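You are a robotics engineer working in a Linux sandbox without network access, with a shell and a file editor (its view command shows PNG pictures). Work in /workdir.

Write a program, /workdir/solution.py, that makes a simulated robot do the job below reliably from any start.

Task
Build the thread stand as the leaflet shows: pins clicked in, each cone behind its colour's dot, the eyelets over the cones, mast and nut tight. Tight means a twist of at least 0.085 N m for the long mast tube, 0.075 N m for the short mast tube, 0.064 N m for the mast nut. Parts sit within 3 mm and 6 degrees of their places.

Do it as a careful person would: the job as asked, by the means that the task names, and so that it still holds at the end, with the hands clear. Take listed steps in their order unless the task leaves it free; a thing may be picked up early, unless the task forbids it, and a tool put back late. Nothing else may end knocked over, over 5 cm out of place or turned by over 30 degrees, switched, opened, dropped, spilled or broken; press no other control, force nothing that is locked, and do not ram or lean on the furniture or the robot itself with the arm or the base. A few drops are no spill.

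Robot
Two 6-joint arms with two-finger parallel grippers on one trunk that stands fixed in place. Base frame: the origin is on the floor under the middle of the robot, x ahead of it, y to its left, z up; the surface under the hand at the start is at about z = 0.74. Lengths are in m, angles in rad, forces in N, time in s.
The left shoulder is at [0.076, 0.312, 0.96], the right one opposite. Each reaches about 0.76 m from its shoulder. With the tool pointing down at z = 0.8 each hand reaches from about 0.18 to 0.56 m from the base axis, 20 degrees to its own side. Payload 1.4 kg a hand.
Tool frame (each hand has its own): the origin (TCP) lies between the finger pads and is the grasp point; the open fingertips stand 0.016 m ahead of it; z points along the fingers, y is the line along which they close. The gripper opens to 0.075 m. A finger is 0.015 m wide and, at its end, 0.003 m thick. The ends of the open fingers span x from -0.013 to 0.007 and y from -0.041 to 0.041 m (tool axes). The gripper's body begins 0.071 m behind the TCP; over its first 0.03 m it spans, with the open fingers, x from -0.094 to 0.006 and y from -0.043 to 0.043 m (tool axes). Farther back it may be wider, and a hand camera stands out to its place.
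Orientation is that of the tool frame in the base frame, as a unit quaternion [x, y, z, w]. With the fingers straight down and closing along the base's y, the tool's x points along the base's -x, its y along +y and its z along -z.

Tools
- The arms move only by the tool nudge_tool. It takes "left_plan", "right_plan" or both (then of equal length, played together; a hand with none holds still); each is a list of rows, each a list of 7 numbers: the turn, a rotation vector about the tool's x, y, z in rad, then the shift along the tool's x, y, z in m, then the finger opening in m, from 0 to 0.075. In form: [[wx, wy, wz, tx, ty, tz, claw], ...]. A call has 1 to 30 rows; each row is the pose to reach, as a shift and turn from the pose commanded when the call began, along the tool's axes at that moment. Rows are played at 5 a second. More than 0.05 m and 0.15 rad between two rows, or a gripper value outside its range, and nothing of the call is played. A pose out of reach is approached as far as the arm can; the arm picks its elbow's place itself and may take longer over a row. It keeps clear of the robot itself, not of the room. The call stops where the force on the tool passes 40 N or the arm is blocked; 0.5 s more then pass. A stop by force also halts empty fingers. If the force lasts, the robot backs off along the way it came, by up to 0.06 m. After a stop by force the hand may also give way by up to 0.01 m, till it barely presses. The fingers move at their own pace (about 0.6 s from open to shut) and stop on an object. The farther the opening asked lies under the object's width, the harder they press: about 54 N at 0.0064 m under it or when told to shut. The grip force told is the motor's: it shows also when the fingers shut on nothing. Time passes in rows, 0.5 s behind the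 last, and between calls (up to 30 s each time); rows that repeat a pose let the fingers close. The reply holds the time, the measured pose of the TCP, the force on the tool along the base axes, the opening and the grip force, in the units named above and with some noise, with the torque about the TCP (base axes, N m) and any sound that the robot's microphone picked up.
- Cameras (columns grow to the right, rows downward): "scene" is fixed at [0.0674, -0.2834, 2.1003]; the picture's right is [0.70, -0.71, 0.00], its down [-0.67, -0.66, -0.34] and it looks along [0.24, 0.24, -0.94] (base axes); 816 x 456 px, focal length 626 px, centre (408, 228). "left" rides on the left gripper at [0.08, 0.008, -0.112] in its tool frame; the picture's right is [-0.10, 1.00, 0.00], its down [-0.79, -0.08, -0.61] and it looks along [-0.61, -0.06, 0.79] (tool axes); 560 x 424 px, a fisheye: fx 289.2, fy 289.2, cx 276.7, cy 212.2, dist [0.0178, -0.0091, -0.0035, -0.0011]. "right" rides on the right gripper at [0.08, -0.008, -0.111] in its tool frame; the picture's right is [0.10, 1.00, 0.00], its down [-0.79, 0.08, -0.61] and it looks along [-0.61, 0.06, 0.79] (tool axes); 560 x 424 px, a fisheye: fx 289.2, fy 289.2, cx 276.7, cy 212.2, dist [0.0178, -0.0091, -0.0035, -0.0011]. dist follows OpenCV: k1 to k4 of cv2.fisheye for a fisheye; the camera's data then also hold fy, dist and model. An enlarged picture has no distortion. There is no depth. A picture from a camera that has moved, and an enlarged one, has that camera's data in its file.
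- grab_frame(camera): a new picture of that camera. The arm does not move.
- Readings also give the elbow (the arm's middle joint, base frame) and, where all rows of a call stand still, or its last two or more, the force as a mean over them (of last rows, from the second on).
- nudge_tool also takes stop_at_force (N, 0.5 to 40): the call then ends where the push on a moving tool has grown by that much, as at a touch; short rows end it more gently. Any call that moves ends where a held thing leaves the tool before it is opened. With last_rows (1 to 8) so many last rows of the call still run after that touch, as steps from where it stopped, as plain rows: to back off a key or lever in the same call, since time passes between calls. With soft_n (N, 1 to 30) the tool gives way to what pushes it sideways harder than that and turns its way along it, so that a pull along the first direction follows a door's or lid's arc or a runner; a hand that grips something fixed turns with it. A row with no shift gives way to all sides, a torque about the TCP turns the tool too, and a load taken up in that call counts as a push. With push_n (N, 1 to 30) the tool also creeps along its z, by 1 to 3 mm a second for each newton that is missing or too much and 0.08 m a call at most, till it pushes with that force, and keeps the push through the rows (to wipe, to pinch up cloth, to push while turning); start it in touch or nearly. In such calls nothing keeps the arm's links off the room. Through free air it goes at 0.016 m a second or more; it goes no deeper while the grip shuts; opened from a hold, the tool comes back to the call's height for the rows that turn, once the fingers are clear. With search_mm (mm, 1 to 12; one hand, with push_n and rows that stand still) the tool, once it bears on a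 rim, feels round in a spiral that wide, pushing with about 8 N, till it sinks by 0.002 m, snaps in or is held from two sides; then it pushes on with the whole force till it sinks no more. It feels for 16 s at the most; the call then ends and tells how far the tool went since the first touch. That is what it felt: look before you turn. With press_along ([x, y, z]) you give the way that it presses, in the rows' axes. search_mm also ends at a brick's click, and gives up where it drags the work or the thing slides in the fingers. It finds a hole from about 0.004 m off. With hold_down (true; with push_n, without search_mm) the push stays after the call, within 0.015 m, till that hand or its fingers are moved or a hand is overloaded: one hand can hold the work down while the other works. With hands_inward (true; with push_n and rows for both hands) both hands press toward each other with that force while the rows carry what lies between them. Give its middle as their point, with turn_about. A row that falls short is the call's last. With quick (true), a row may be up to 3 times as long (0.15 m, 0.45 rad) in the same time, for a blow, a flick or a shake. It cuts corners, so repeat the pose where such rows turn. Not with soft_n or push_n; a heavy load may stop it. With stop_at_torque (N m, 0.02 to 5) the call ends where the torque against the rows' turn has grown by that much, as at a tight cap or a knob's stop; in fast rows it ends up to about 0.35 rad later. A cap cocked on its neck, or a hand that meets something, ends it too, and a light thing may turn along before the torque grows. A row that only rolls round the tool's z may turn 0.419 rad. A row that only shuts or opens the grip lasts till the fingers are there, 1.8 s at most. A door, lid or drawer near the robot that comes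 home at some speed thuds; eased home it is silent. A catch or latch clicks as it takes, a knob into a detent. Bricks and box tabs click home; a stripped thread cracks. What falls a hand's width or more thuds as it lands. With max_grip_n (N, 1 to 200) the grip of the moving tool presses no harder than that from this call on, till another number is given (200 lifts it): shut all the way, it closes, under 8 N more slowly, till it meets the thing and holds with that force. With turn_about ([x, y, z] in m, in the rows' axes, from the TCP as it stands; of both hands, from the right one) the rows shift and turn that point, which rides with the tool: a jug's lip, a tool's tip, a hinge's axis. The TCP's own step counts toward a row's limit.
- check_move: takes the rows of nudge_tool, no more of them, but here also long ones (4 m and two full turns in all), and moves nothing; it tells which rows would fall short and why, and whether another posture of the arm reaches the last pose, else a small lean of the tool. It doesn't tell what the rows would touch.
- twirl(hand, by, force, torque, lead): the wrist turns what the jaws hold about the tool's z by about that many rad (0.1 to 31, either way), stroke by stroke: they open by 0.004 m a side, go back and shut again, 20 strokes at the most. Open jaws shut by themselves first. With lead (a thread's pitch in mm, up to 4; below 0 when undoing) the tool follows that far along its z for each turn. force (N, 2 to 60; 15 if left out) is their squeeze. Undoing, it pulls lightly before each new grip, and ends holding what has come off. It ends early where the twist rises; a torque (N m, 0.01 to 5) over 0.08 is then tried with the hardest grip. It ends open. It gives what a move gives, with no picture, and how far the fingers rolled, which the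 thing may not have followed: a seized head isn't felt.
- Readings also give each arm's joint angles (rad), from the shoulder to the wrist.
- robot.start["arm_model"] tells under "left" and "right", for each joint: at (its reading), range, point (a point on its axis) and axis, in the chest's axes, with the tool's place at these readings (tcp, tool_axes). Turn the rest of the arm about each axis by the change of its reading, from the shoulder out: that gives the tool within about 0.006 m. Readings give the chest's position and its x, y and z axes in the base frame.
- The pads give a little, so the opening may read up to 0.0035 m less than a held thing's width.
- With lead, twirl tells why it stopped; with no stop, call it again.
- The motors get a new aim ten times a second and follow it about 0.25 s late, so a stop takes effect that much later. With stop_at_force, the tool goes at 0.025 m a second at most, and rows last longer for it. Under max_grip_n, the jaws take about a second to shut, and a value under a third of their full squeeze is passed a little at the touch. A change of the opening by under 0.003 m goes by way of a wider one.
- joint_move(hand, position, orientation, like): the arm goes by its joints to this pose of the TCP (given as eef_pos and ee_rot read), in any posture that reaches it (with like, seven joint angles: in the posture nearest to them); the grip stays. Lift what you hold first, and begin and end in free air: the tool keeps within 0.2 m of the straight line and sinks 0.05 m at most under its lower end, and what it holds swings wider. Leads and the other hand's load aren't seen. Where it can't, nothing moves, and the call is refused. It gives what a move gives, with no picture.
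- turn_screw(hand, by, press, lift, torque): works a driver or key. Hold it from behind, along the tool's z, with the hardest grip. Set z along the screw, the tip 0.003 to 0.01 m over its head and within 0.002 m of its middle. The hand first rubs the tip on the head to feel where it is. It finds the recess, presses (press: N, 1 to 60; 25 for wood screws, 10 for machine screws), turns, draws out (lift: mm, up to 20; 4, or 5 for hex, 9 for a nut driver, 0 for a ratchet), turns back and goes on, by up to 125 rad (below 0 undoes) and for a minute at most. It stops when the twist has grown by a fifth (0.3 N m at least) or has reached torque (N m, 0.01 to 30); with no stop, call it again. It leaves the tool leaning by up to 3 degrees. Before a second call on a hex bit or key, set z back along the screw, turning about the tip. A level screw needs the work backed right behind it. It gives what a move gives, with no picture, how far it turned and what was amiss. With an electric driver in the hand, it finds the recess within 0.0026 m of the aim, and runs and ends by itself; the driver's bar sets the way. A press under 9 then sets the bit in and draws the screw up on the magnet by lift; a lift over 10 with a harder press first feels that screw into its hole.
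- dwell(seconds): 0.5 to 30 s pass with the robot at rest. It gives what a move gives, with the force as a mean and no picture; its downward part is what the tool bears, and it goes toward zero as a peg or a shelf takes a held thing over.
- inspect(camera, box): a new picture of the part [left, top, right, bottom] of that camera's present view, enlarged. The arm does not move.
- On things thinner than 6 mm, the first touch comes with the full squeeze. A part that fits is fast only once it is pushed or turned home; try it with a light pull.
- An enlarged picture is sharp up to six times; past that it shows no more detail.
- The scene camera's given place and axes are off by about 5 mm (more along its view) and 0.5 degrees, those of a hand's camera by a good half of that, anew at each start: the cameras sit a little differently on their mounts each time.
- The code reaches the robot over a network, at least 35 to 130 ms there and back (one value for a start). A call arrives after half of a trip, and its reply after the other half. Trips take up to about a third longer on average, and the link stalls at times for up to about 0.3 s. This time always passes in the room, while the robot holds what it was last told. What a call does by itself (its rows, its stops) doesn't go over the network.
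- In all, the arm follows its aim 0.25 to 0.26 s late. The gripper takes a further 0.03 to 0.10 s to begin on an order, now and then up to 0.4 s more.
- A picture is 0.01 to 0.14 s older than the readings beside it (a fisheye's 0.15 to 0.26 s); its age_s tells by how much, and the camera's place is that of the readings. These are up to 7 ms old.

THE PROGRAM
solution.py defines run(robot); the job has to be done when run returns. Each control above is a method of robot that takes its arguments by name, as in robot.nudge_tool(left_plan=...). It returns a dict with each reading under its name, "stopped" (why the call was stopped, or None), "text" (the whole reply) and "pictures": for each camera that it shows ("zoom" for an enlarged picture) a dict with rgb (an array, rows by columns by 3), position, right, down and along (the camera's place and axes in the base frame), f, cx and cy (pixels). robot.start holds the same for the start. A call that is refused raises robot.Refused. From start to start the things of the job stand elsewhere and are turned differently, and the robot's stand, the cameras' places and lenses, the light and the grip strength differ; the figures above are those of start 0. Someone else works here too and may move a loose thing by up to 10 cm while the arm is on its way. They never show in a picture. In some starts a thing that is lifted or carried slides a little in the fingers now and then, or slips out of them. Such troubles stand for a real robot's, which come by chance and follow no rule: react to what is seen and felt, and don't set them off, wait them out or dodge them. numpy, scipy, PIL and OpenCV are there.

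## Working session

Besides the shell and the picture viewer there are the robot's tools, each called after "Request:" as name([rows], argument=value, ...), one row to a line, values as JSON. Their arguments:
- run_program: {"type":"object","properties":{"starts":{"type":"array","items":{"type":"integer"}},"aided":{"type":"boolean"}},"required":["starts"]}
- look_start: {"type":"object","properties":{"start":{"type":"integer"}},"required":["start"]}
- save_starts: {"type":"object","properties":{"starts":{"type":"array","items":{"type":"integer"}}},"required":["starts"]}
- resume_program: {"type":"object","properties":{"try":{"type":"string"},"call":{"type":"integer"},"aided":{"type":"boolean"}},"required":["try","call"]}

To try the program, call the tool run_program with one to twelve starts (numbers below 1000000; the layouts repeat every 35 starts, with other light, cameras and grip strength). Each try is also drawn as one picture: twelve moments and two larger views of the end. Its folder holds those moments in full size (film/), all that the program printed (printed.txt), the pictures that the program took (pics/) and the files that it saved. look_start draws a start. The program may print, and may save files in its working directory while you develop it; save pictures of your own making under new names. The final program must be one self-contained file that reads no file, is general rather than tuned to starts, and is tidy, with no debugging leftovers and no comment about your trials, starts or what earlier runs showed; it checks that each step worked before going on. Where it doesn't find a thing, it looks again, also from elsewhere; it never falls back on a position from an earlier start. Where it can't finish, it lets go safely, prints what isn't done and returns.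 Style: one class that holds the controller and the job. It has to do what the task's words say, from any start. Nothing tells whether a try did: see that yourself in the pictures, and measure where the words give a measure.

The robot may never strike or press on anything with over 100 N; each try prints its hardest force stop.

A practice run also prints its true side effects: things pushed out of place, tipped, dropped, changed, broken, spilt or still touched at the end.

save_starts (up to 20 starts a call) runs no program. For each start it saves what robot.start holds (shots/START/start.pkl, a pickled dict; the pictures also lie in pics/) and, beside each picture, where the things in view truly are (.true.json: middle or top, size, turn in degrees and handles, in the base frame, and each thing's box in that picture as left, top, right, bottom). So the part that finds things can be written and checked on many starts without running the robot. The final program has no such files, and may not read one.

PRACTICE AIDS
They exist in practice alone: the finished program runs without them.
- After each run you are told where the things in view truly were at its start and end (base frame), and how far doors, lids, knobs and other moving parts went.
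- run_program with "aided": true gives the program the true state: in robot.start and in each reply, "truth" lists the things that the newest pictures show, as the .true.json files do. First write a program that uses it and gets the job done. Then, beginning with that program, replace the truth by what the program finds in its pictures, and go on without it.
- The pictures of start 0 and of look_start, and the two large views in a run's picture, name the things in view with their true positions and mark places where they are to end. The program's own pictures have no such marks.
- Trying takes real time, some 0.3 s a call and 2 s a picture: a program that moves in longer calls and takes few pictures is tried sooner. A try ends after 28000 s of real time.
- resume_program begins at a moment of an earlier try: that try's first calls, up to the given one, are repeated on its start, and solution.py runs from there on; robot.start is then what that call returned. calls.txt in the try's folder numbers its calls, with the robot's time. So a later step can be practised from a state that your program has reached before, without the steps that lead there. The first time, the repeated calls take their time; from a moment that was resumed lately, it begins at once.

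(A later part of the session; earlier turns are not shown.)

```bash
cd /workdir; cat src/m_class.py
```

```text
# ---------------------------------------------------------------- the arm's errors and bulk

FIT_SPREAD = np.r_[np.array([8, 1, 1, 3, 2, 2]) * DEG, [0.06] * 3, [0.0015] * 3, [0.35 * DEG] * 3, [0.012] * 3]
STIFFNESS = np.array([200, 200, 200, 12, 12, 12])
LINK_RADIUS, FAR = 0.045, 0.03
TABLE_HEIGHT = 0.74


def true_frames(arm, q, fit):
    """Where the tool and the camera truly are at these read joint angles, by a fit of the arm's errors."""
    tool = shifted(arm.root, fit[6:9]) @ forward(arm.links, q + joint_errors(arm, q, fit)) @ pose(fit[9:12])
    return tool, tool @ pose(turn=spin(fit[12:15])) @ arm.eye


def joint_errors(arm, q, fit):
    """Fixed offsets, and sag that grows with each pitch joint's lever to the hand's weight."""
    tool, chain = forward(arm.links, q, joints=True)
    lever = (chain[..., 3:, :] + 0.06 * tool[..., None, :3, 2] - chain[..., :3, :])[..., :2]
    errors = np.zeros(np.shape(q)) + fit[:6]
    errors[..., 1:4] += (0.015 + fit[15:18]) * (lever[..., 0] * np.cos(q[..., :1]) + lever[..., 1] * np.sin(q[..., :1]))
    return errors


def fit_errors(arm):
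    """The arm's errors that best explain all its sightings of the plate's marks.
    The pattern within a picture counts for more than its place, which the joints' play blurs."""
    q = np.array([s.q for s in arm.sightings])
    owner = np.concatenate([[k] * len(s.points) for k, s in enumerate(arm.sightings)])
    points, seen = (np.vstack([getattr(s, name) for s in arm.sightings]) for name in ('points', 'rays'))
    weights = (np.eye(len(owner)) - 0.82 * (owner[:, None] == owner) / np.bincount(owner)[owner]) / 0.001

    def misses(scaled):
        cameras = true_frames(arm, q, scaled * FIT_SPREAD)[1][owner]
        due = unit(np.einsum('nij,ni->nj', cameras[:, :3, :3], points - cameras[:, :3, 3]))
        return np.r_[(weights @ (due - seen)).ravel(), scaled]

    return least_squares(misses, arm.fit / FIT_SPREAD, loss='soft_l1', f_scale=3, max_nfev=25).x * FIT_SPREAD


def information(arm, q):
    """What a sighting of the plate's marks from each of some postures tells about the arm's errors."""
    seen = np.array([unit(carry(inverse(true_frames(arm, q, arm.fit + step * FIT_SPREAD)[1]), MARKS)) for step in 1e-3 * np.eye(19, 18)])
    slopes = (seen[:18] - seen[18]).reshape(18, len(q), 3 * len(MARKS)) / (1e-3 * 0.004)
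    return np.einsum('anm,bnm->nab', slopes, slopes)


def pushing(arm, q, point, force):
    """The angles that the soft joints have to aim at, for a point on the tool to push straight down with a force."""
    heights = carry(forward(arm.links, q + 1e-4 * np.eye(7, 6)), point)[:, 2]
    return q - force * (heights[:6] - heights[6]) / 1e-4 / STIFFNESS


def link_balls(arm, q):
    """Points along the arm from the elbow to the wrist."""
    chain = carry(arm.root, forward(arm.links, q, joints=True)[1]) + arm.fit[6:9]
    mix = np.array([[0.5, 0.5, 0, 0], [0, 1, 0, 0], [0, 0.75, 0.25, 0], [0, 0.5, 0.5, 0], [0, 0.25, 0.75, 0], [0, 0, 1, 0], [0, 0, 0, 1]])
    return mix @ chain


# ---------------------------------------------------------------- the controller and the job

class ThreadStandBuilder:

    def __init__(self, robot):
        self.robot = robot
        self.reply = start = robot.start
        chest = pose(start['chest position'], np.array(start['chest axes']).T)
        self.arms = {}
        for side in SIDES:
            model, lens = start['arm_model'][side], view_of(start['pictures'][side])
            tool = chest @ pose(model['tcp'], Rotation.from_matrix(np.array(model['tool_axes']).T).as_matrix())
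            mount = inverse(tool) @ lens.told
            self.arms[side] = Record(links=links_of(start, side), root=pose([-0.4, 0, TABLE - TABLE_HEIGHT]), fit=np.zeros(18),
                                     sightings=[], lens=lens, mount=mount, eye=mount, eye_shifts=[], masks={},
                                     aim=tool, opening=OPEN, held=None)
        self.plate = np.eye(4)
        self.stud = Record(kind='stud', colour=None, frame=pose(STUD), seat=pose(STUD))
        self.parts = [self.stud] + [Record(kind=kind, colour=colour, frame=None, seat=None, doubted=False) for kind, colour in KIT]
        self.fixtures = [BENCH.cloud]
        self.leaflet = ANY_LEAFLET / 1000
        self.searching = True
        self.clicks = 0
        self.slipped = False

    # ------------------------------------------------------------ readings

    def call(self, name, **arguments):
        reply = getattr(self.robot, name)(**arguments)
        if 'left_eef_pos' in reply:
            self.reply = reply
        self.clicks += any(sound in str(reply.get('heard')) for sound in ('snap', 'click'))
        self.slipped |= 'left the tool' in str(reply.get('stopped'))
        return reply

    def read(self, side):
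        return pose(self.reply[side + '_eef_pos'], Rotation.from_quat(self.reply[side + '_ee_rot']).as_matrix())

    def gap(self, side):
        return self.reply[side + '_finger_gap']

    def to_true(self, side, read):
        arm = self.arms[side]
        return true_frames(arm, backward(arm.links, read)[0], arm.fit)[0]

    def joints_for(self, side, tool):
        """The joint angles to be read where the tool truly has these poses, and the room to their limits."""
        arm = self.arms[side]
        q, room = backward(arm.links, inverse(shifted(arm.root, arm.fit[6:9])) @ tool @ pose(-arm.fit[9:12]))
        q = q - joint_errors(arm, q, arm.fit)
        return q, np.minimum(room, np.minimum(q - arm.links.limits[:, 0], arm.links.limits[:, 1] - q).min(axis=-1))

    def tool(self, side):
        return self.to_true(side, self.read(side))

    def aim(self, side):
        return self.to_true(side, self.arms[side].aim)

    def frame_of(self, part):
        for side, arm in self.arms.items():
            if arm.held is part:
                return self.tool(side) @ part.grip
        return part.frame if part.seat is None else self.plate @ part.seat

    def known(self, skip=()):
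        """The shape and pose of each part whose place is known."""
        return [(SHAPES[part.kind], self.frame_of(part)) for part in self.parts
                if part.frame is not None and not any(part is one for one in skip)]

    # ------------------------------------------------------------ moving

    def play(self, side, poses, opening=None, **options):
        """Takes the tool through true poses with the fingers at one opening. True if nothing stopped it."""
        arm = self.arms[side]
        arm.opening = arm.opening if opening is None else opening
        rows, last = [], arm.aim
        for goal in forward(arm.links, self.joints_for(side, np.reshape(poses, (-1, 4, 4)))[0]):
            distance, angle = apart(last, goal)
            count = max(1, int(np.ceil(max(distance / 0.049, angle / 0.147))))
            rows.extend(between(last, goal, np.arange(1, count + 1) / count))
            last = goal
        while rows:
            steps = inverse(arm.aim) @ np.array(rows[:30])
            turns = spin_of(steps[:, :3, :3])
            count = int(np.argmax(np.r_[np.linalg.norm(turns, axis=1), 9] > 2.8))
            plan = np.c_[turns, steps[:, :3, 3], np.full(len(steps), arm.opening)][:count]
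            reply = self.call('nudge_tool', **{side + '_plan': plan.tolist()}, **options)
            arm.aim, rows = rows[count - 1], rows[count:]
            distance, angle = apart(arm.aim, self.read(side))
            if reply['stopped'] or ('out of reach' in reply['text'] and (distance > 0.005 or angle > 2 * DEG)):
                arm.aim = self.read(side)
                return False
        return True

    def settle(self, side, tool, within=0.0007):
        """Goes to a pose, makes up for what the soft joints leave over, and tells what is still missing."""
        extra = np.zeros(3)
        for _ in range(3):
            self.play(side, [shifted(tool, extra)] * 2)
            miss = tool[:3, 3] - self.tool(side)[:3, 3]
            if not within < np.linalg.norm(miss) < 0.008:
                break
            extra = np.clip(extra + 0.8 * miss, -0.004, 0.004)
        return np.linalg.norm(miss)

    # ------------------------------------------------------------ keeping clear

    def surroundings(self, side, skip=(), alone=False):
        """What a hand has to keep clear of, as balls and big solids; alone leaves the other arm out."""
        arm, other = self.arms[side], self.arms[OTHER[side]]
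        clouds = self.fixtures + [carry(frame, shape.cloud) for shape, frame in self.known([arm.held, *skip])]
        balls = [np.pad(np.vstack(clouds), ((0, 0), (0, 1)))]
        if not alone:
            links = link_balls(other, backward(other.links, other.aim)[0])
            balls += [np.c_[carry(self.aim(OTHER[side]), HAND_BALLS[:, :3]), HAND_BALLS[:, 3] + 0.03],
                      np.c_[links, np.full(len(links), LINK_RADIUS + 0.02)]]
        solids = [*GROUND, WALL, faces_of(1000 * self.leaflet), *self.trunk(side)]
        solids += [UNSEEN] * self.searching
        return Record(centres=np.vstack(balls)[:, :3].T.copy(), radii=np.vstack(balls)[:, 3], few=np.vstack([balls[0][::19], *balls[1:]]),
                      solids=np.array(solids))

    def trunk(self, side):
        arm = self.arms[side]
        return solids_at(TRUNK[None], shifted(arm.root, arm.fit[6:9]))

    def clearance(self, side, tools, gap, around, load=None):
        """How near the arm comes to anything at each of these poses, up to FAR; load is a held part."""
        solids, corners = gripper(gap).solids, gripper(gap).corners
        if load:
            solids = np.vstack([solids, solids_at(SHAPES[load.kind].solids, load.grip)])
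            corners = np.vstack([corners, carry(load.grip, SHAPES[load.kind].cloud[::3])])
        low, high = corners.min(axis=0)[:, None] - FAR, corners.max(axis=0)[:, None] + FAR
        links = link_balls(self.arms[side], self.joints_for(side, tools)[0])
        rooms = np.minimum(outside(around.solids, carry(tools, corners)).min(axis=1) + 0.003,
                           (cdist(links.reshape(-1, 3), around.few[:, :3]) - around.few[:, 3]).reshape(len(tools), -1).min(axis=1) - LINK_RADIUS)
        for k in np.flatnonzero(rooms > -0.002):
            local = tools[k, :3, :3].T @ (around.centres - tools[k, :3, 3:])
            near = np.maximum(low - local, local - high).max(axis=0) < around.radii
            rooms[k] = min(rooms[k], (outside(solids, local[:, near].T) - around.radii[near]).min(initial=FAR))
        return np.minimum(rooms, FAR)

    def way_to(self, side, goal, gap):
        """Poses that lead through free air to a goal, round whatever is in the way; None if there are none."""
        arm = self.arms[side]
        around, load = self.surroundings(side), arm.held
        ends = np.array([self.aim(side), goal])
        first, last = backward(arm.links, arm.aim)[0], self.joints_for(side, goal)[0]
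        tight = self.clearance(side, ends, gap, around, load) - 0.002

        def poses(q):
            return true_frames(arm, q, arm.fit)[0]

        def leg(a, b, step):
            distance, angle = apart(*poses(np.array([a, b])))
            count = int(max(distance / 0.045, angle / 0.135, np.abs(b - a).max() / 0.16) / step) + 1
            return poses(np.linspace(a, b, count + 1)[1:])

        def free(a, b):
            tools = leg(a, b, 0.35)
            away = np.linalg.norm(tools[:, None, :3, 3] - ends[:, :3, 3], axis=2)
            needed = np.minimum((np.minimum(tight, 0.012) + 0.15 * away).min(axis=1), 0.022)
            return all((self.clearance(side, tools[k::5], gap, around, load) >= needed[k::5]).all() for k in range(min(5, len(tools))))

        def vias(end, count):
            shifts = [up * UP - back * end[:3, 2] for up in (0, 0.03, 0.06, 0.1, 0.15, 0.22) for back in (0, 0.05, 0.1)]
            tools = [shifted(end, np.array(shifts[1:]))]
            if count:
                random = np.random.default_rng(1)
                places = end[:3, 3] + random.normal([-0.05, 0, 0.1], [0.07, 0.1, 0.06], (count, 3))
                tools.append(pose(places, spin(random.normal(0, 0.4, (count, 3))) @ end[:3, :3]))
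            q, room = self.joints_for(side, np.vstack(tools))
            return list(q[room > 0.02])

        for count in (0, 30, 150):
            outs, ins, known = [first] + vias(ends[0], count), [last] + vias(ends[1], count), {}
            ways = sorted(itertools.product(range(len(outs)), range(len(ins))), key=lambda way: sum(
                np.abs(b - a).max() + 0.1 * np.any(a != b) for a, b in itertools.pairwise([first, outs[way[0]], ins[way[1]], last])))
            for i, j in ways:
                legs = ((('out', i), first, outs[i]), ((i, j), outs[i], ins[j]), (('in', j), ins[j], last))
                legs = [(key, a, b) for key, a, b in legs if np.any(a != b)]
                if all(known[key] if key in known else known.setdefault(key, free(a, b)) for key, a, b in legs[::2] + legs[1:2]):
                    return [tool for _, a, b in legs for tool in (*leg(a, b, 1), poses(b))] or [goal]
                if len(known) > 400:
                    break
        return None

    def travel(self, side, goal, opening=None):
        """Takes the hand through free air to a pose. True if it got there."""
        way = self.way_to(side, goal, max(self.gap(side), opening or 0))
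        return way is not None and self.play(side, way, opening)

    def park(self, side, opening=None):
        """Takes a hand out of the way, high up on its own side."""
        rest = pose([0.27, 0.37 * SIGN[side], 1.04], leaning(0.2 * SIGN[side], 0.2))
        for _ in range(4):
            if apart(self.arms[side].aim, rest)[0] < 0.02 or self.travel(side, self.to_true(side, rest), opening):
                return
            self.play(side, shifted(self.tool(side), 0.025 * UP))
        raise RuntimeError('the %s hand could not get out of the way' % side)

    # ------------------------------------------------------------ looking

    def place_view(self, view):
        arm = self.arms[view.side]
        view.tool, view.pose = true_frames(arm, view.q, arm.fit)
        return view

    def take(self, side, box=None):
        """A picture from a hand's camera, whole or enlarged, with the pose that it was truly taken from."""
        arm = self.arms[side]
        if box is None:
            view = view_of(self.call('grab_frame', camera=side)['pictures'][side])
        else:
            view = view_of(self.call('inspect', camera=side, box=[int(round(v)) for v in box])['pictures']['zoom'])
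        view.side, view.gap = side, self.gap(side)
        view.q = backward(arm.links, view.told @ inverse(arm.mount))[0]
        self.place_view(view)
        if box is None:
            view.free = self.free_mask(side) * unhidden(view, view.pose, self.trunk(side))
        return view

    def zoom(self, side, points, margin=20):
        """An enlarged picture that shows these points."""
        arm = self.arms[side]
        pixels = to_pixels(arm.lens, carry(inverse(self.tool(side) @ arm.eye), np.reshape(points, (-1, 3))))
        size = np.array(arm.lens.rgb.shape[1::-1])
        low = np.clip(pixels.min(axis=0) - margin, 0, size - 30)
        return self.take(side, [*low, *np.clip(pixels.max(axis=0) + margin, low + 30, size)])

    def free_mask(self, side):
        """Which pixels of a hand's camera see past its own gripper."""
        arm, gap = self.arms[side], round(self.gap(side) / 0.003) * 0.003
        if gap not in arm.masks:
            arm.masks[gap] = unhidden(arm.lens, arm.eye, gripper(gap).solids[:8])
        return arm.masks[gap]

    def screens(self, side, skip=(), own=True):
        """The solids that may hide something from a hand's camera."""
        other = OTHER[side]
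        return np.vstack([solids_at(gripper(self.gap(side)).solids[:7 * own], self.tool(side)), self.trunk(side),
                          solids_at(gripper(self.gap(other)).solids, self.tool(other))]
                         + [solids_at(shape.solids, frame) for shape, frame in self.known(skip)])

    def outlooks(self, side, middles, dips, reaches, step=15):
        """Reachable tool poses from which the camera has a point in the clear part of its picture."""
        heading, dip, reach = (grid.ravel() for grid in np.meshgrid(np.arange(-150, 151, step) * DEG, np.array(dips) * DEG, reaches))
        eyes = np.reshape(middles, (-1, 1, 3)) - reach[:, None] * leaning(heading, np.pi / 2 - dip)[:, :, 2]
        turns = leaning(heading, np.pi / 2 - dip - 18 * DEG)
        tools = pose(eyes - turns @ self.arms[side].eye[:3, 3], turns).reshape(-1, 4, 4)
        return tools[self.joints_for(side, tools)[1] > 0.08]

    def in_sight(self, side, tools, points):
        """For each tool pose and each point, whether the camera would show it past the gripper."""
        arm = self.arms[side]
        local = carry(inverse(tools @ arm.eye), points)
        shown = (sample(self.free_mask(side), to_pixels(arm.lens, local)) > 0.99) & (local[..., 2] > 0.05)
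        for row, eye in zip(shown, (tools @ arm.eye)[:, :3, 3]):
            row[row] = ~blocked(self.trunk(side), eye, points[row], 0.005)[:, 0]
        return shown

    def go_to_best(self, side, tools, costs, suits=lambda tool: True):
        """Takes a hand to the cheapest of some poses that is clear and suits. Gives that pose's number, or None."""
        around, failures = self.surroundings(side), 0
        for k in np.argsort(costs):
            if costs[k] == np.inf or failures == 3:
                break
            if self.clearance(side, tools[k:k + 1], self.gap(side), around)[0] > 0.02 and suits(tools[k]):
                if self.travel(side, tools[k]):
                    return k
                failures += 1
        return None

    def journey(self, side, tools):
        """How far the joints have to turn for each of these poses."""
        arm = self.arms[side]
        return np.abs(self.joints_for(side, tools)[0] - backward(arm.links, arm.aim)[0]).max(axis=-1)

    def look_at(self, sides, points, skip=(), eyes=(), dips=(35, 50, 65, 80)):
        """Takes one of some hands to where its camera shows all of some points, and from another direction than
        from the given eyes. Gives that hand, or None."""
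        middle, options = np.mean(points, axis=0), []
        for side in sides:
            tools = self.outlooks(side, middle, dips, np.array([0.19, 0.23, 0.28, 0.34]) + 0.7 * np.ptp(points, axis=0).max() ** 1.5)
            sights = middle - (tools @ self.arms[side].eye)[:, :3, 3]
            alike = np.max((unit(sights) @ unit(middle - np.reshape(eyes, (-1, 3))).T) ** 2, axis=1, initial=0)
            costs = 2 * alike + 3 * np.linalg.norm(sights, axis=1) + 0.1 * self.journey(side, tools)
            options.append((side, tools, np.where(self.in_sight(side, tools, points).all(axis=1), costs, np.inf)))
        for side, tools, costs in sorted(options, key=lambda option: option[2].min(initial=np.inf)):
            if len(sides) > 1:
                self.park(OTHER[side])
            screens, eye = self.screens(side, skip, own=False), self.arms[side].eye[:3, 3]
            if self.go_to_best(side, tools, costs, lambda tool: not blocked(screens, carry(tool, eye), points, 0.004).any()) is not None:
                return side
        return None

    # ------------------------------------------------------------ getting to know the arms and the table

    def find_fingertips(self, view):
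        """Learns from a picture of the open fingers how the camera really sits on the hand."""
        arm = self.arms[view.side]
        fit = fit_shape(FINGERTIPS, np.eye(4), [(Record(rgb=view.rgb, f=view.f, bend=view.bend, centre=view.centre, pose=arm.mount), [])], slides(0.003, 0.003, 0.003))
        if fit.share > 0.7:
            arm.eye_shifts.append(fit.frame[:3, 3])
            arm.eye = shifted(arm.mount, -np.median(arm.eye_shifts, axis=0))

    def learn_from(self, view):
        """Fits the arm's errors anew if the view shows the plate's marks."""
        arm = self.arms[view.side]
        if len(arm.eye_shifts) < 3:
            self.find_fingertips(view)
        marks, pixels = match_marks(self.place_view(view))
        if len(marks) >= 5:
            arm.sightings.append(Record(q=view.q, points=MARKS[marks], rays=local_rays(view, pixels)))
            arm.fit = fit_errors(arm)
        return view

    def find_plate(self, side):
        """Looks about until the plate shows, and makes its frame the one that this arm works in."""
        arm = self.arms[side]
        for middle in ((0.03, 0), (0.03, 0.15), (0.03, -0.15), (-0.1, 0), (0.15, 0), (0.03, 0.3), (0.03, -0.3)):
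            tools = self.outlooks(side, [*middle, 0], (55, 65), (0.33, 0.38))
            if self.go_to_best(side, tools, np.abs(tools[:, 0, 1]) + 3 * tools[:, 0, 3]) is not None:
                view = self.take(side)
                plate = plate_in(view, 0.0)
                if plate is not None:
                    for one in (arm, self.arms[OTHER[side]]):
                        one.root = one.root if one.sightings else inverse(plate) @ one.root
                    return self.learn_from(view)
        raise RuntimeError('the base plate is not to be seen')

    def calibrate(self, side):
        """Looks at the plate's marks in postures as unlike as can be, to learn where the hand truly is."""
        arm = self.arms[side]
        views = [self.find_plate(side)]
        for _ in range(12):
            if len(arm.sightings) >= 8:
                break
            middles = list(itertools.product([-0.018], (-0.15, -0.06, 0, 0.06, 0.15), (0, 0.06)))
            tools = self.outlooks(side, middles, (22, 33, 45, 60, 75), (0.21, 0.27, 0.33))
            tools = tools[self.in_sight(side, tools, MARKS).all(axis=1)]
            so_far = np.eye(18) + information(arm, np.array([view.q for view in views])).sum(axis=0)
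            gains = np.linalg.slogdet(so_far + information(arm, self.joints_for(side, tools)[0]))[1]
            if self.go_to_best(side, tools, 0.1 * self.journey(side, tools) - gains) is not None:
                views.append(self.learn_from(self.take(side)))
        if len(arm.sightings) < 4:
            raise RuntimeError("the %s camera does not make out the plate's marks" % side)
        return views

    def survey(self, cells, views=(), times=3, most=16, learn=False):
        """Takes pictures until each of some places has been seen from several directions."""
        views, middles = list(views), cells[np.unique(np.rint(cells[:, :2] / 0.11), axis=0, return_index=True)[1]]

        def sights(eyes, shown):
            ways = cells - eyes[:, None]
            return unit(ways) * (shown & (np.linalg.norm(ways, axis=2) < 0.45) & (unit(ways)[..., 2] < -0.55))[..., None]

        def worth(ways, earlier):
            return np.linalg.norm(ways, axis=-1) * np.clip((1 - np.einsum('...nd,vnd->...nv', ways, earlier).max(axis=-1)) / 0.08, 0, 1)

        options = {}
        for side in SIDES:
            tools = self.outlooks(side, middles, (50, 62, 75), (0.28, 0.34), 30)
            tools = tools[tools[:, 2, 3] > 0.16]
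            options[side] = tools, sights((tools @ self.arms[side].eye)[:, :3, 3], self.in_sight(side, tools, cells))
        for _ in range(most):
            earlier, need = np.zeros((1, len(cells), 3)), np.full(len(cells), float(times))
            for view in views:
                ways = sights(view.pose[None, :3, 3], sample(view.free, project(view, cells)[None]) > 0.99)
                earlier, need = np.vstack([earlier, ways]), np.maximum(need - worth(ways[0], earlier), 0)
            gains = {side: worth(ways, earlier) @ need / (1 + 0.1 * self.journey(side, tools)) for side, (tools, ways) in options.items()}
            side = max(SIDES, key=lambda side: gains[side].max(initial=0) * (1.3 if views and views[-1].side == side else 1))
            tools, ways = options[side]
            if gains[side].max(initial=0) < 0.04 * len(cells):
                break
            self.park(OTHER[side])
            k = self.go_to_best(side, tools, np.where(gains[side] > 0.02 * len(cells), -gains[side], np.inf))
            if k is None:
                options[side] = tools[:0], ways[:0]
            else:
                views.append(self.learn_from(self.take(side)) if learn else self.take(side))
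        return [self.place_view(view) for view in views]

    def take_stock(self):
        """Gets to know both arms, looks over the table and finds every part."""
        views = []
        for side in SIDES:
            self.park(OTHER[side])
            views += self.calibrate(side)
        views = self.survey(table_cells(0.04), views, times=4, learn=True)
        edge = find_leaflet(views)
        if edge is not None:
            self.leaflet = carry(edge, LEAFLET / 1000)
        self.search(views, table_cells(0.005))
        for part in self.parts:
            for place in HANDLING[part.kind].rests if part is not self.stud else ():
                self.fixtures.append(carry(part.frame, [*place, 0]) * [1, 1, 0] + BOARD * UP + SHAPES['rest'].cloud)

    def candidates(self, kind, colour, count, views, cells):
        """Where some pictures seem to show a kind of part, apart from the parts whose places are known."""
        known = [carry(frame, piece) for shape, frame in self.known() for piece in shape.pieces]
        if kind == 'arm':
            found = find_arm(views, cells, known)
        elif hasattr(SHAPES[kind], 'shaft'):
            found = find_rods(kind, views, cells, known, count)
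        else:
            found = find_blobs(kind, colour or 'dark', views, cells, known, count)
        leaflet = faces_of(1000 * self.leaflet)[None]
        return sorted((one for one in found if outside(leaflet, one.frame[:3, 3]) > 0), key=lambda one: -one.score)

    def look_closer(self, part, frame):
        """Looks from near by and from several sides at what may be a part. Gives the best fit of its outline."""
        shape, sides, views, sights = SHAPES[part.kind], SIDES, [], []
        middle = carry(frame, shape.middle)
        for _ in range(3):
            side = self.look_at(sides, carry(frame, shape.middle + np.outer([-0.3, 0.3], shape.span)), (), [view.pose[:3, 3] for view in views])
            if side:
                sides = [side]
                views.append(self.take(side))
                sights.append(self.sight(side, part, frame, middle + circle(8, 0.5 * shape.span.min() + 0.012)))
        guesses = [one.frame for one in self.candidates(part.kind, part.colour, 1, views, table_cells(0.004, middle, 0.12 if part.kind == 'arm' else 0.02))]
        fits = [fit_views(shape, guess, sights, slides(0.0025, 0.0025, 0.002) + sways(part, 0.02 if guess[2, 2] > 0.99 else 0.06))
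                for guess in [frame, *guesses]]
        print('    closer', sides, len(sights), *['%s %d %.2f %s' % (mm(carry(f.frame, shape.middle)), np.arccos(min(1, f.frame[2, 2])) / DEG, f.share, self.tr(part, f.frame)) for f in [max(fits, key=lambda fit: fit.share)]])  #DBG
        return max(fits, key=lambda fit: fit.share)

    def find(self, part, views, cells, dismissed):
        """Gives a part the pose of the likeliest candidate that bears a closer look; so too the like parts that are missing."""
        shape, lost = SHAPES[part.kind], [one for one in self.missing() if (one.kind, one.colour) == (part.kind, part.colour)]
        for one in self.candidates(part.kind, part.colour, len(lost) + 3, views, cells):
            middle, room = carry(one.frame, shape.middle), 0.7 * shape.span.min() + 0.004
            taken = [carry(frame, other.middle) for other, frame in self.known()]
            if lost and one.score > FAINT and np.linalg.norm(taken + dismissed - middle, axis=1).min() > room:
                print('   cand', part.kind, part.colour, np.round(middle * 1000), round(np.degrees(np.arccos(min(1, one.frame[2, 2])))), round(one.score, 2), self.tr(part, one.frame))  #DBG
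                if one.score < SURE or one.frame[2, 2] < 0.99:
                    fit = self.look_closer(part, one.frame)
                    one = Record(frame=fit.frame if fit.share > 0.28 else one.frame, score=one.score + (fit.share - 0.2) * (fit.seen > 20))
                if one.score < LIKELY or np.linalg.norm(taken - carry(one.frame, shape.middle), axis=1).min() < room:
                    dismissed.append(middle)
                else:
                    lost.pop().frame = one.frame

    def search(self, views, cells):
        """Finds every part whose place is not known, taking more pictures for as long as one is missing."""
        for attempt in range(5):
            for part in {(part.kind, part.colour): part for part in self.missing()}.values():
                self.find(part, views, cells, [])
                for view in views:
                    view.maps.clear()
            if not self.missing():
                self.searching = False
                return
            cells = table_cells(0.005)
            views = self.survey(table_cells(0.04), views if attempt % 2 == 0 else (), times=4 + attempt // 2)
        raise RuntimeError('a %s is not to be found' % self.missing()[0].kind)

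    def find_again(self, part, place):
        """Looks for a part that is not where it was thought to be, first round that place."""
        part.frame = part.seat = None
        for side in SIDES:
            self.park(side, OPEN)
        self.searching = True
        self.search(self.survey(table_cells(0.03, place, 0.13)), table_cells(0.005, place, 0.16))

    def missing(self):
        return [part for part in self.parts if part.frame is None]
```

```bash
cd /workdir; cat src/n_plan.py src/o_job.py | head -c 29000
```

```text
    # ------------------------------------------------------------ choosing grips

    def efforts(self, side, part, tools, rise, twist=None):
        """How tight it gets, at the joints' limits and near other things, to come to tool poses along the fingers or
        from above, and to twist there about a point. Infinite where it cannot be done, or where the same row holds a better pose."""
        paths = [tools, tools @ pose(-STAND_OFF * UP), shifted(tools, rise * UP), tools @ pose(-STAND_OFF / 2 * UP), shifted(tools, rise / 2 * UP)]
        paths = np.stack(paths + [swung(tools, twist, -angle) for angle in (0.4, 0.8) if twist is not None], axis=-3)
        room, askew = self.joints_for(side, paths)[1].min(axis=-1), np.abs(tools[..., 2, 1])
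        across = np.logaddexp(0, 10 * (0.05 - SIGN[side] * carry(tools, -0.2 * UP)[..., 1]))
        least = np.where((room > 0.03) & (askew < 0.35), 0.05 / np.clip(room, 0.03, 0.5) + askew + 0.3 * across, np.inf)
        around, efforts = self.surroundings(side, [part], alone=True), np.full(room.shape, np.inf)
        rows, gap = np.arange(len(least)), HANDLING[part.kind].opening
        for best in np.argsort(least, axis=1).T:
            worth = least[rows, best] + 0.6 < (np.inf if part.kind == 'arm' else efforts.min(axis=1))
            row, column, clear = rows[worth], best[worth], np.full(worth.sum(), 0.02)
            for step in range(paths.shape[2]):
                if (clear > 0.003).any():
                    live = clear > 0.003
                    clear[live] = np.minimum(clear[live], self.clearance(side, paths[row[live], column[live], step], gap, around))
            efforts[row, column] = np.where(clear > 0.003, least[row, column] + 0.008 / clear.clip(0.003), np.inf)
        return efforts

    def seat_efforts(self, side, part, errand, grasps):
        """The efforts of bringing a part to its seat with each of some grasps, and how far above the seat to let go."""
        handling, seat = HANDLING[part.kind], self.plate @ errand.seat
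        efforts = np.array([40 * early + self.efforts(side, part, shifted(seat, early * UP) @ grasps, errand.depth + HOVER - early,
                                                      seat[:3, 3] if handling.thread else None) for early in handling.early])
        return efforts.min(axis=0), handling.early[efforts.argmin(axis=0)]

    def pick_efforts(self, part, frame):
        """For each hand and each grasp: the tool's pose and the effort of taking a part up from a pose, or of putting it there."""
        tools = (frame if part.kind == 'arm' else levelled(frame)) @ HANDLING[part.kind].grasps
        return tools, np.array([self.efforts(side, part, tools, LIFT) for side in SIDES])

    def best_pick(self, part, picks, then):
        """The hand and the grasp that best serve both to take a part up and for what follows."""
        (tools, efforts), handling = picks, HANDLING[part.kind]
        total = efforts + (then if part.kind == 'arm' else then.min(axis=-1, keepdims=True)) + handling.costs
        hand, *k = np.unravel_index(total.argmin(), total.shape)
        return Record(part=part, side=SIDES[hand], tool=tools[tuple(k)], grasp=handling.grasps[tuple(k)], effort=total.min(), stage=None)

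    def resting_places(self, part):
        """Poses in which a part can be put down on free, level ground."""
        shape, cells = SHAPES[part.kind], table_cells(0.015)
        things = np.vstack([carry(frame, other.cloud) for other, frame in self.known([part])] + self.fixtures)
        room = np.minimum(cdist(cells[:, :2], things[:, :2]).min(axis=1), np.minimum(cells[:, 0] + 0.19, 0.1 - cells[:, 0]))
        votes = (np.minimum(room, 0.07) - 0.08 * np.abs(cells[:, 1])) * (room > 0.025)
        axes = [UP] * HANDLING[part.kind].stands + list(circle(8, np.cos(shape.taper)) - np.sin(shape.taper) * UP if part.kind != 'arm' else ())
        for axis, k in itertools.product(axes, peaks(cells, votes, 0.07, 0, 7)):
            frame = resting(shape, cells[k], axis)
            if cdist(carry(frame, shape.cloud)[:, :2], things[:, :2]).min() > 0.012:
                yield frame

    def plan(self, parts, errand):
        """Which of some like parts to take and how; where no grasp serves for both ends, also where to put it down between."""
        handling = HANDLING[parts[0].kind]
        seating = np.array([self.seat_efforts(side, parts[0], errand, handling.grasps)[0] for side in SIDES])
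        picks = [self.pick_efforts(part, part.frame) for part in parts]
        best = min((self.best_pick(part, pick, seating) for part, pick in zip(parts, picks)), key=lambda plan: plan.effort)
        if best.effort == np.inf:
            for count, stage in enumerate(self.resting_places(parts[0])):
                staging = self.pick_efforts(parts[0], stage)
                plan = self.best_pick(parts[0], picks[0], staging[1])
                plan.effort += self.best_pick(parts[0], staging, seating).effort
                if plan.effort < best.effort:
                    best, plan.stage = plan, stage
                if best.effort < 4 + 0.3 * count:
                    break
        if best.effort == np.inf:
            raise RuntimeError('no grip reaches the %s and its seat' % parts[0].kind)
        return best

    def plan_strokes(self, part):
        """The hand, and its poses about a threaded part's axis, for the longest strokes that there is room for."""
        handling, headings, best = HANDLING[part.kind], np.arange(180, -181, -7.5) * DEG, Record(merit=0)
        height, ahead = handling.hold
        for side, lean in itertools.product(SIDES, np.array([45, 35, 25, 52]) * DEG):
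            around = self.surroundings(side, [part], alone=True)
            grasps = pose((height + 0.0005) * UP, leaning(headings, lean)) @ pose(-ahead * UP)
            tools = pose(self.frame_of(part)[:3, 3]) @ np.array([grasps, grasps @ pose(-0.035 * UP)])
            room = self.joints_for(side, tools)[1]
            room = np.minimum(room.clip(max=0.15), 14 * self.clearance(side, tools.reshape(-1, 4, 4), handling.opening, around).reshape(2, -1))
            for first, last in itertools.combinations(np.flatnonzero(room.min(axis=0) > 0.04), 2):
                least = room[0, first:last + 1].min()
                merit = headings[first] - headings[last] + 5 * least - 0.6 * abs(lean - 45 * DEG) - 0.1 * SIGN[side] * (headings[first] + headings[last])
                if least > 0.04 and 5 < last - first < 18 and merit > best.merit:
                    best = Record(merit=merit, side=side, grasps=grasps[first:last + 1])
        if not best.merit:
            raise RuntimeError('there is no room to turn the %s' % part.kind)
        return best

    # ------------------------------------------------------------ taking up and putting down

    def holds(self, side):
        return not self.slipped and self.gap(side) > 0.4 * HANDLING[self.arms[side].held.kind].width

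    def sight(self, side, part, frame, more=()):
        """An enlarged picture of a part in a pose, with what may hide it there."""
        return self.zoom(side, [*carry(frame, SHAPES[part.kind].cloud), *more], 25), self.screens(side, [part])

    def pick_up(self, plan):
        """Takes up a part as planned, after a last look at it. True if the hand then holds it."""
        part, side, arm = plan.part, plan.side, self.arms[plan.side]
        handling, shape, frame = HANDLING[part.kind], SHAPES[part.kind], plan.tool @ inverse(plan.grasp)
        self.park(OTHER[side])
        if not self.travel(side, plan.tool @ pose(-STAND_OFF * UP), handling.opening):
            return False
        fit = fit_shape(shape, frame, [self.sight(side, part, frame)], slides(0.0025, 0.0025, 0.001) + sways(part, 0.03))
        print('  pick', side, 'at', mm(frame[:3, 3]), 'axis', frame[:3, 2].round(2), 'fit', mm(fit.frame[:3, 3] - frame[:3, 3]), round(fit.share, 2), round(fit.seen))  #DBG
        if fit.share > 0.3:
            hold = plan.grasp[2, 3] * UP
            frame = fit.frame if part.kind == 'arm' else shifted(frame, carry(fit.frame, hold) - carry(frame, hold))
        elif fit.seen > 10 and not part.doubted:
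            part.doubted = True
            self.find_again(part, frame[:3, 3])
            return False
        part.doubted, tool = False, frame @ plan.grasp
        self.play(side, tool @ pose(np.outer([-0.03, -0.015, -0.005], UP)))
        if self.settle(side, tool) < 0.006:
            self.play(side, [self.aim(side)] * 3, 0.0, max_grip_n=handling.squeeze)
        print('  shut', mm(self.gap(side)), self.reply[side + '_finger_force'], mm(self.tool(side)[:3, 3] - tool[:3, 3]), self.tr(part, frame))  #DBG
        if not 0.4 * handling.width < self.gap(side) < handling.width + 0.007:
            self.draw_back(side, handling.opening)
            self.find_again(part, frame[:3, 3])
            return False
        part.grip, arm.held, self.slipped = inverse(self.tool(side)) @ frame, part, False
        part.grip[1, 3] = 0
        tools = shifted(self.aim(side), np.outer([0.003, 0.01, 0.02, *np.arange(LIFT, 0.12, 0.015)], UP))
        clear = self.clearance(side, tools[3:], self.gap(side), self.surroundings(side), part) > 0.006
        self.play(side, tools[:4 + np.argmax(clear & (self.joints_for(side, tools[3:])[1] > 0.02))])
        return True

    def draw_back(self, side, opening):
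        """Eases off, opens the fingers and draws them back."""
        tool = self.tool(side)
        self.play(side, [tool])
        self.play(side, [tool] * 3 + list(tool @ pose(np.outer([-0.1, -0.3, -0.6, -1, -1], STAND_OFF * UP))), opening)

    def let_go(self, side):
        part = self.arms[side].held
        part.frame, self.arms[side].held = self.frame_of(part), None
        self.draw_back(side, HANDLING[part.kind].opening)

    def spun_grasps(self, part):
        """The grasps that the present grip on a part amounts to, as the part may be turned any way about its axis."""
        return pose(turn=about(2, np.arange(0, 1 if part.kind == 'arm' else 360, 5) * DEG)) @ inverse(part.grip)

    def set_down(self, side, frames):
        """Puts the held part down in the first of some resting poses that it can be brought to."""
        part = self.arms[side].held
        self.park(OTHER[side])
        for frame in frames:
            tools = frame @ self.spun_grasps(part)
            efforts = self.efforts(side, part, tools[None], LIFT)[0]
            tool = tools[efforts.argmin()]
            if efforts.min() < np.inf and self.travel(side, shifted(tool, LIFT * UP)) and self.holds(side):
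                self.play(side, shifted(tool, np.outer([0.02, 0.01, 0.004, 0, -0.004, -0.004], UP)))
                self.let_go(side)
            if self.arms[side].held is None or not self.holds(side):
                return
        raise RuntimeError('there is no place to put down the %s' % part.kind)

    # ------------------------------------------------------------ bringing a part to its seat

    def stacked_at(self, seat):
        """The seated parts on a seat's axis."""
        return [part for part in self.parts if part.seat is not None and np.allclose(part.seat[:2, 3], seat[:2, 3])]

    def guide_of(self, errand):
        """The seated part that another one goes onto; None for a hole."""
        return next((part for part in self.stacked_at(errand.seat) if part.kind == errand.guide), None)

    def find_guide(self, view, errand):
        """Where the top of a part's guide is due, and by how much a view shows it elsewhere (None if it does not show)."""
        guide, due = self.guide_of(errand), carry(self.plate, errand.seat[:3, 3] * [1, 1, 0])
        if guide is None:
            marks = carry(self.plate, MARKS)
            free = ~blocked(self.screens(view.side), view.pose[:3, 3], marks + 0.001 * UP, 0.002).any(axis=1)
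            hits, pixels = measure_marks(view, [k for k in np.argsort(np.linalg.norm(marks - due, axis=1))[:4] if free[k]])
            print('   marks', view.side, list(map(int, hits)), mm(on_level(view, pixels, marks[hits, 2:]) - marks[hits]).tolist() if hits else '')  #DBG
            return due, on_level(view, pixels[0], marks[hits[0], 2]) - marks[hits[0]] if hits else None
        shape, frame = SHAPES[guide.kind], self.frame_of(guide)
        fit = fit_shape(shape, frame, [(view, self.screens(view.side, [guide]))],
                        slides(0.0025, 0.0025, 0.001) + sways(guide, 0.015))
        due = carry(frame, shape.height * UP)
        print('   guide', view.side, guide.kind, mm(carry(fit.frame, shape.height * UP) - due), round(fit.share, 2), round(fit.seen))  #DBG
        return due, carry(fit.frame, shape.height * UP) - due if fit.share > 0.4 else None

    def line_up(self, side, errand):
        """Measures with both cameras how the held part stands to its guide, and corrects the grip by it.
        Gives how far off its model this arm finds the guide."""
        part, other, guide = self.arms[side].held, OTHER[side], self.guide_of(errand)
        shape, frame, tool = SHAPES[part.kind], self.frame_of(part), self.tool(side)
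        mouth = carry(self.plate, errand.seat[:3, 3] + errand.depth * UP)
        top = mouth if guide is None else carry(self.frame_of(guide), SHAPES[guide.kind].height * UP)
        more = [top - 0.03 * UP] if guide else [*(top + circle(4, 0.012)), top - [0.045, 0, 0]]
        sights = [self.sight(side, part, frame, more)]
        due, offset = self.find_guide(sights[0][0], errand)
        if offset is not None and self.look_at([other], np.array([top, frame[:3, 3]]), [part, *self.stacked_at(errand.seat)], [sights[0][0].pose[:3, 3]], (15, 25, 35, 50)):
            view, screens = self.sight(other, part, frame, more)
            seen = self.find_guide(view, errand)[1]
            if seen is not None:
                sights.append((redirected(view, due + seen, due + offset), screens))
            self.park(other)
        usual = slides(0.002, 0.002, 0.002) + sways(part, 0.03)
        pivot = np.r_[np.cross(tool[:3, 1], carry(frame, shape.middle) - tool[:3, 3]), tool[:3, 1]]
        slid = usual + [0.2 * pivot] + [[*0.006 * tool[:3, k], 0, 0, 0] for k in (0, 2)]
        fit, wide = (fit_shape(shape, frame, sights, moves) for moves in (usual, slid))
        print('   held', len(sights), *[(mm(f.frame[:3, 3] - frame[:3, 3]).tolist(), (f.frame[:2, 2] / DEG).round(1).tolist(), round(float(f.share), 2), round(f.seen)) for f in (fit, wide)], self.tr(part, fit.frame))  #DBG
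        fit = wide if wide.share > fit.share + 0.1 else fit
        if fit.share > 0.3:
            part.grip = inverse(tool) @ fit.frame
        return np.zeros(3) if offset is None else offset

    def hover(self, side, errand):
        """Brings the held part over its guide. Gives its seat, turned as suits the hand, and how far above it to let go."""
        part = self.arms[side].held
        for _ in range(4):
            grasps = self.spun_grasps(part)
            efforts, early = (row[0] for row in self.seat_efforts(side, part, errand, grasps[None]))
            k, before = efforts.argmin(), part.grip
            seat = self.plate @ errand.seat @ grasps[k] @ part.grip
            print('  hover', round(efforts[k], 2), early[k], 'heading', round(np.degrees(np.arctan2(*(seat @ inverse(before))[[0, 1], 1] * [-1, 1]))))  #DBG
            if efforts[k] == np.inf or not self.travel(side, shifted(seat, (errand.depth + HOVER) * UP) @ inverse(part.grip)) or not self.holds(side):
                break
            self.play(side, [self.aim(side)] * 2)
            seat = shifted(seat, self.line_up(side, errand))
            if apart(before, part.grip)[0] < 0.007 and np.linalg.norm(before[:3, 2] - part.grip[:3, 2]) < 4 * DEG:
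                return seat, early[k]
        return None, None

    def bear_down(self, side, tools, force):
        """Takes the tool through poses while the foot of the held part pushes down with a force."""
        arm = self.arms[side]
        angles = [pushing(arm, q, arm.held.grip[:3, 3], force) for q in self.joints_for(side, np.array(tools))[0]]
        self.play(side, true_frames(arm, np.array(angles), arm.fit)[0])

    def wiggle(self, side, tool, radius):
        """Twists the held part to and fro, as far as there is room, and takes it round a circle, so that it finds its way in."""
        part, phase = self.arms[side].held, np.arange(12) * np.pi / 5.5
        foot, around = (tool @ part.grip)[:3, 3], self.surroundings(side)
        for twist in np.array([12, 8, 4][2 * (part.kind == 'arm'):]) * DEG:
            ends = swung(self.tool(side), foot, np.array([0, -twist, twist]))
            clear = self.clearance(side, ends, self.gap(side), around)
            if clear.min() > min(0.005, clear[0] - 0.001) and self.joints_for(side, ends)[1].min() > 0.01:
                break
        self.bear_down(side, [tool, *shifted(swung(tool, foot, twist * np.sin(2 * phase)), radius * about(2, phase)[:, :, 0]), tool], 2)

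    def lower(self, side, errand, seat, end):
        """Lowers the held part along its guide to a height over its seat; a pin is pressed home. True if it got there."""
        arm, clicks, drift = self.arms[side], self.clicks, np.zeros(3)
        part = arm.held

        def feed(height, gains=(0.6, 0.6, 0), force=0):
            self.bear_down(side, [shifted(seat, drift + height * UP) @ inverse(part.grip)] * 2, force)
            place = self.frame_of(part)[:3, 3] - seat[:3, 3]
            drift[:] -= (place - height * UP) * gains
            print('   feed', mm(height), force or '', mm(place), (self.frame_of(part)[:2, 2] / DEG).round(1), self.reply[side + '_force'])  #DBG
            return place[2]

        def get_down(height, gains):
            for radius in (0.002, 0.003, 0.004, None):
                reached = feed(height, gains)
                if reached < max(height + 0.003, end + 0.002) or not self.holds(side):
                    return self.holds(side)
                if radius:
                    drift[:] = in_air
                    self.wiggle(side, shifted(seat, drift + (reached - 0.001) * UP) @ inverse(part.grip), radius)
            return False

        for height in (0.014, 0.01, 0.007, 0.005, 0.003):
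            feed(errand.depth + height, (0.6, 0.6, 0.5))
        in_air = drift.copy()
        for height in (0.001, -0.001, -0.003):
            feed(errand.depth + height)
        self.peek(side, part)  #DBG
        if not get_down(errand.depth - 0.005, (0.6, 0.6, 0)):
            self.peek(side, part)  #DBG
            return False
        if part.kind != 'pin':
            return all(get_down(height, (0.2, 0.2, 0)) for height in (*np.arange(errand.depth - 0.012, end, -0.008), end - 0.002))
        height, force = errand.depth - 0.005, 2
        while force < 12 and height > -0.006 and self.clicks == clicks:
            reached = feed(height, force=force)
            height, force = min(height, reached - 0.001), force + (1 if reached < height else 2.5)
        self.peek(side, part)  #DBG
        feed(height)
        return self.clicks > clicks

    def mount(self, side, errand):
        """Puts the held part on its seat and lets go. Where it will not go on, it stays in the hand."""
        part = self.arms[side].held
        thread = HANDLING[part.kind].thread
        for _ in range(4):
            seat, early = self.hover(side, errand)
            if seat is None:
                return
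            if self.lower(side, errand, seat, thread.run if thread else early):
                if thread:
                    self.play(side, swung(self.aim(side), seat[:3, 3], -np.arange(1, 7) * 0.13), stop_at_torque=0.2)
                self.let_go(side)
                part.seat = errand.seat
                return
            if not self.holds(side):
                return
            rise = (seat - self.frame_of(part))[2, 3] + errand.depth + HOVER
            self.play(side, shifted(self.tool(side), np.outer(np.linspace(0, rise, 6), UP)))

    def seen_at(self, side, part, frame):
        """Looks whether a part is in a pose, if need be from more sides. Gives where it is; None if it is not about there."""
        shape, sights, best = SHAPES[part.kind], [], Record(share=0.3, frame=None)
        moves = slides(0.002, 0.002, 0.003) + sways(part, 0.02)
        for attempt in range(3):
            if attempt:
                side = self.look_at(SIDES, carry(frame, shape.middle[None]), self.stacked_at(part.seat), [view.pose[:3, 3] for view, _ in sights], (15, 25, 35, 50))
            if side:
                sights.append(self.sight(side, part, frame))
                fit = fit_views(shape, frame, sights, moves)
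                best = fit if fit.share > min(best.share, 0.4) else best
                print('  seen', side, mm(fit.frame[:3, 3] - frame[:3, 3]), (spin_of(fit.frame[:3, :3] @ frame[:3, :3].T) / DEG).round(1), round(fit.share, 2), round(fit.seen), self.tr(part, frame))  #DBG
            if best.share > 0.38 and not self.amiss(part, best.frame, frame):
                break
        return best.frame

    def amiss(self, part, frame, due):
        """Whether a part that is seen in a pose has not gone all the way down, or is turned from where it belongs."""
        turn = abs(spin_of(frame[:3, :3] @ due[:3, :3].T)[2]) if part.kind == 'arm' else 0
        return frame[2, 3] - due[2, 3] > (0.0035 if HANDLING[part.kind].thread else 0.006) or turn > 2 * DEG

    # ------------------------------------------------------------ tightening

    def tighten(self, part):
        """Turns a threaded part, stroke by stroke, until two strokes in a row end at the twist."""
        handling, plan = HANDLING[part.kind], self.plan_strokes(part)
        thread, side, seat, sights = handling.thread, plan.side, self.frame_of(part), []
        loose = shifted(seat, thread.run * UP)
        self.park(OTHER[side])
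        for grasp in plan.grasps[[-1, 0]]:
            if not self.travel(side, pose(seat[:3, 3]) @ grasp @ pose(-0.035 * UP), handling.opening):
                raise RuntimeError('the %s cannot be reached for turning' % part.kind)
            self.play(side, [self.aim(side)] * 2)
            sights.append(self.sight(side, part, loose))
        fit = fit_shape(SHAPES[part.kind], loose, sights, slides(0.0025, 0.0025, 0.001) + sways(part, 0.015))
        axis = carry(fit.frame if fit.share > 0.35 else seat, handling.hold[0] * UP)[:2]
        tools = shifted(pose([*axis, seat[2, 3]]) @ plan.grasps, np.outer(np.linspace(0.0005, -0.0005, len(plan.grasps)), UP))
        print('  tighten', side, len(tools), mm(fit.frame[:3, 3] - loose[:3, 3]), round(fit.share, 2), self.tr(part, seat))  #DBG
        self.play(side, tools[0] @ pose(np.outer([-0.02, -0.008, 0], UP)))
        turns, stops = 0.0, 0
        while stops < (2 if turns > 0.6 * thread.turns else 4):
            firm = stops or turns > thread.turns + 0.5
            self.play(side, [tools[0]] * 2, 0.0, max_grip_n=thread.proof if firm else thread.squeeze)
            if turns > 1.6 * thread.turns + 1 or abs(self.gap(side) - handling.width) > 0.005:
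                self.draw_back(side, handling.opening)
                return False
            self.play(side, tools[1:], stop_at_torque=PROOF_TWIST if stops else thread.twist)
            stops = stops + 1 if 'torque' in str(self.reply['stopped']) else 0
            reached = apart(tools, np.broadcast_to(self.aim(side), tools.shape))[1].argmin()
            turns += apart(tools[0], tools[reached])[1] / (2 * np.pi)
            print('   stroke', reached, round(turns, 2), stops, mm(self.gap(side)), self.reply[side + '_wrist_torque'][2], self.reply[side + '_force'], mm(self.tool(side)[:3, 3] - self.aim(side)[:3, 3]))  #DBG
            self.play(side, [self.aim(side)] * 2 + list(tools[reached::-1]), handling.opening)
        self.draw_back(side, handling.opening)
        frame = self.seen_at(side, part, seat)
        return frame is not None and not self.amiss(part, frame, seat)

    def locate_plate(self):
        """Measures anew where the plate stands, since turning the mast may shift it a little."""
        eyes = []
        for _ in range(3):
            side = self.look_at(SIDES, MARKS[:4], (), eyes, (45, 55, 65))
            if side:
                view = self.take(side)
                eyes.append(view.pose[:3, 3])
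                hits, pixels = match_marks(view)
                hits, pixels = (hits, pixels) if hits else measure_marks(view, range(4))
                if len(hits) >= 3:
                    seen, due = on_level(view, pixels, 0), MARKS[hits]
                    turn = about(2, np.angle(np.vdot(*((points - points.mean(axis=0))[:, :2] @ [1, 1j] for points in (due, seen)))))
                    self.plate = pose(seen.mean(axis=0) - turn @ due.mean(axis=0), turn)
                    print('  plate', side, len(hits), mm(self.plate[:3, 3]), np.degrees(spin_of(turn)[2]).round(2))  #DBG
                    return

    # ------------------------------------------------------------ the job

    def fit_part(self, errand):
        """Does one step of the leaflet, and sees to it that it worked."""
        thread = HANDLING[errand.kind].thread
        for _ in range(10):
            plan = self.plan([part for part in self.parts if (part.kind, part.colour) == (errand.kind, errand.colour) and part.seat is None], errand)
            part, side, arm = plan.part, plan.side, self.arms[plan.side]
            print(errand.name, 't', self.reply['t'], 'call', self.calls, side, 'lean', round(np.degrees(np.arccos(-plan.grasp[2, 2]))), round(plan.effort, 1), '' if plan.stage is None else mm(plan.stage[:3, 3]))  #DBG
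            if not self.pick_up(plan):
                continue
            if self.holds(side) and plan.stage is None:
                self.mount(side, errand)
            if arm.held and self.holds(side):
                self.set_down(side, itertools.chain([] if plan.stage is None else [plan.stage], self.resting_places(part)))
            if arm.held:
                place, arm.held = self.frame_of(part)[:3, 3], None
                self.find_again(part, place)
            if part.seat is None:
                continue
            if part.kind == 'pin':
                return
            due = shifted(self.frame_of(part), (thread.run if thread else 0) * UP)
            frame = self.seen_at(side, part, due)
            if frame is None:
                self.find_again(part, due[:3, 3])
            elif self.amiss(part, frame, due):
                part.frame, part.seat = frame, None
            elif not thread or self.tighten(part) or self.tighten(part):
                if thread:
                    self.locate_plate()
                return
            else:
                raise RuntimeError('the %s does not draw tight' % errand.name)
        raise RuntimeError('the %s does not go to its seat' % errand.name)

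    def withdraw(self):
        """Puts down whatever is still held, and takes both hands clear."""
        for side, arm in self.arms.items():
            try:
                if arm.held and self.holds(side):
                    self.set_down(side, self.resting_places(arm.held))
                self.park(side)
            except (RuntimeError, self.robot.Refused) as trouble:
                print('While withdrawing: %s.' % trouble)

    def build(self):
        left_to_do = list(ERRANDS)
        try:
            self.take_stock()
            self.stocked()  #DBG
            while left_to_do:
                self.fit_part(left_to_do[0])
                left_to_do.pop(0)
                self.checkpoint('e%d' % (len(ERRANDS) - len(left_to_do)))  #DBG
        except (RuntimeError, self.robot.Refused) as trouble:
            print('Stopped: %s. Not done: %s.' % (trouble, ', '.join(errand.name for errand in left_to_do)))
        self.withdraw()


def run(robot):
    ThreadStandBuilder(robot).build()
```

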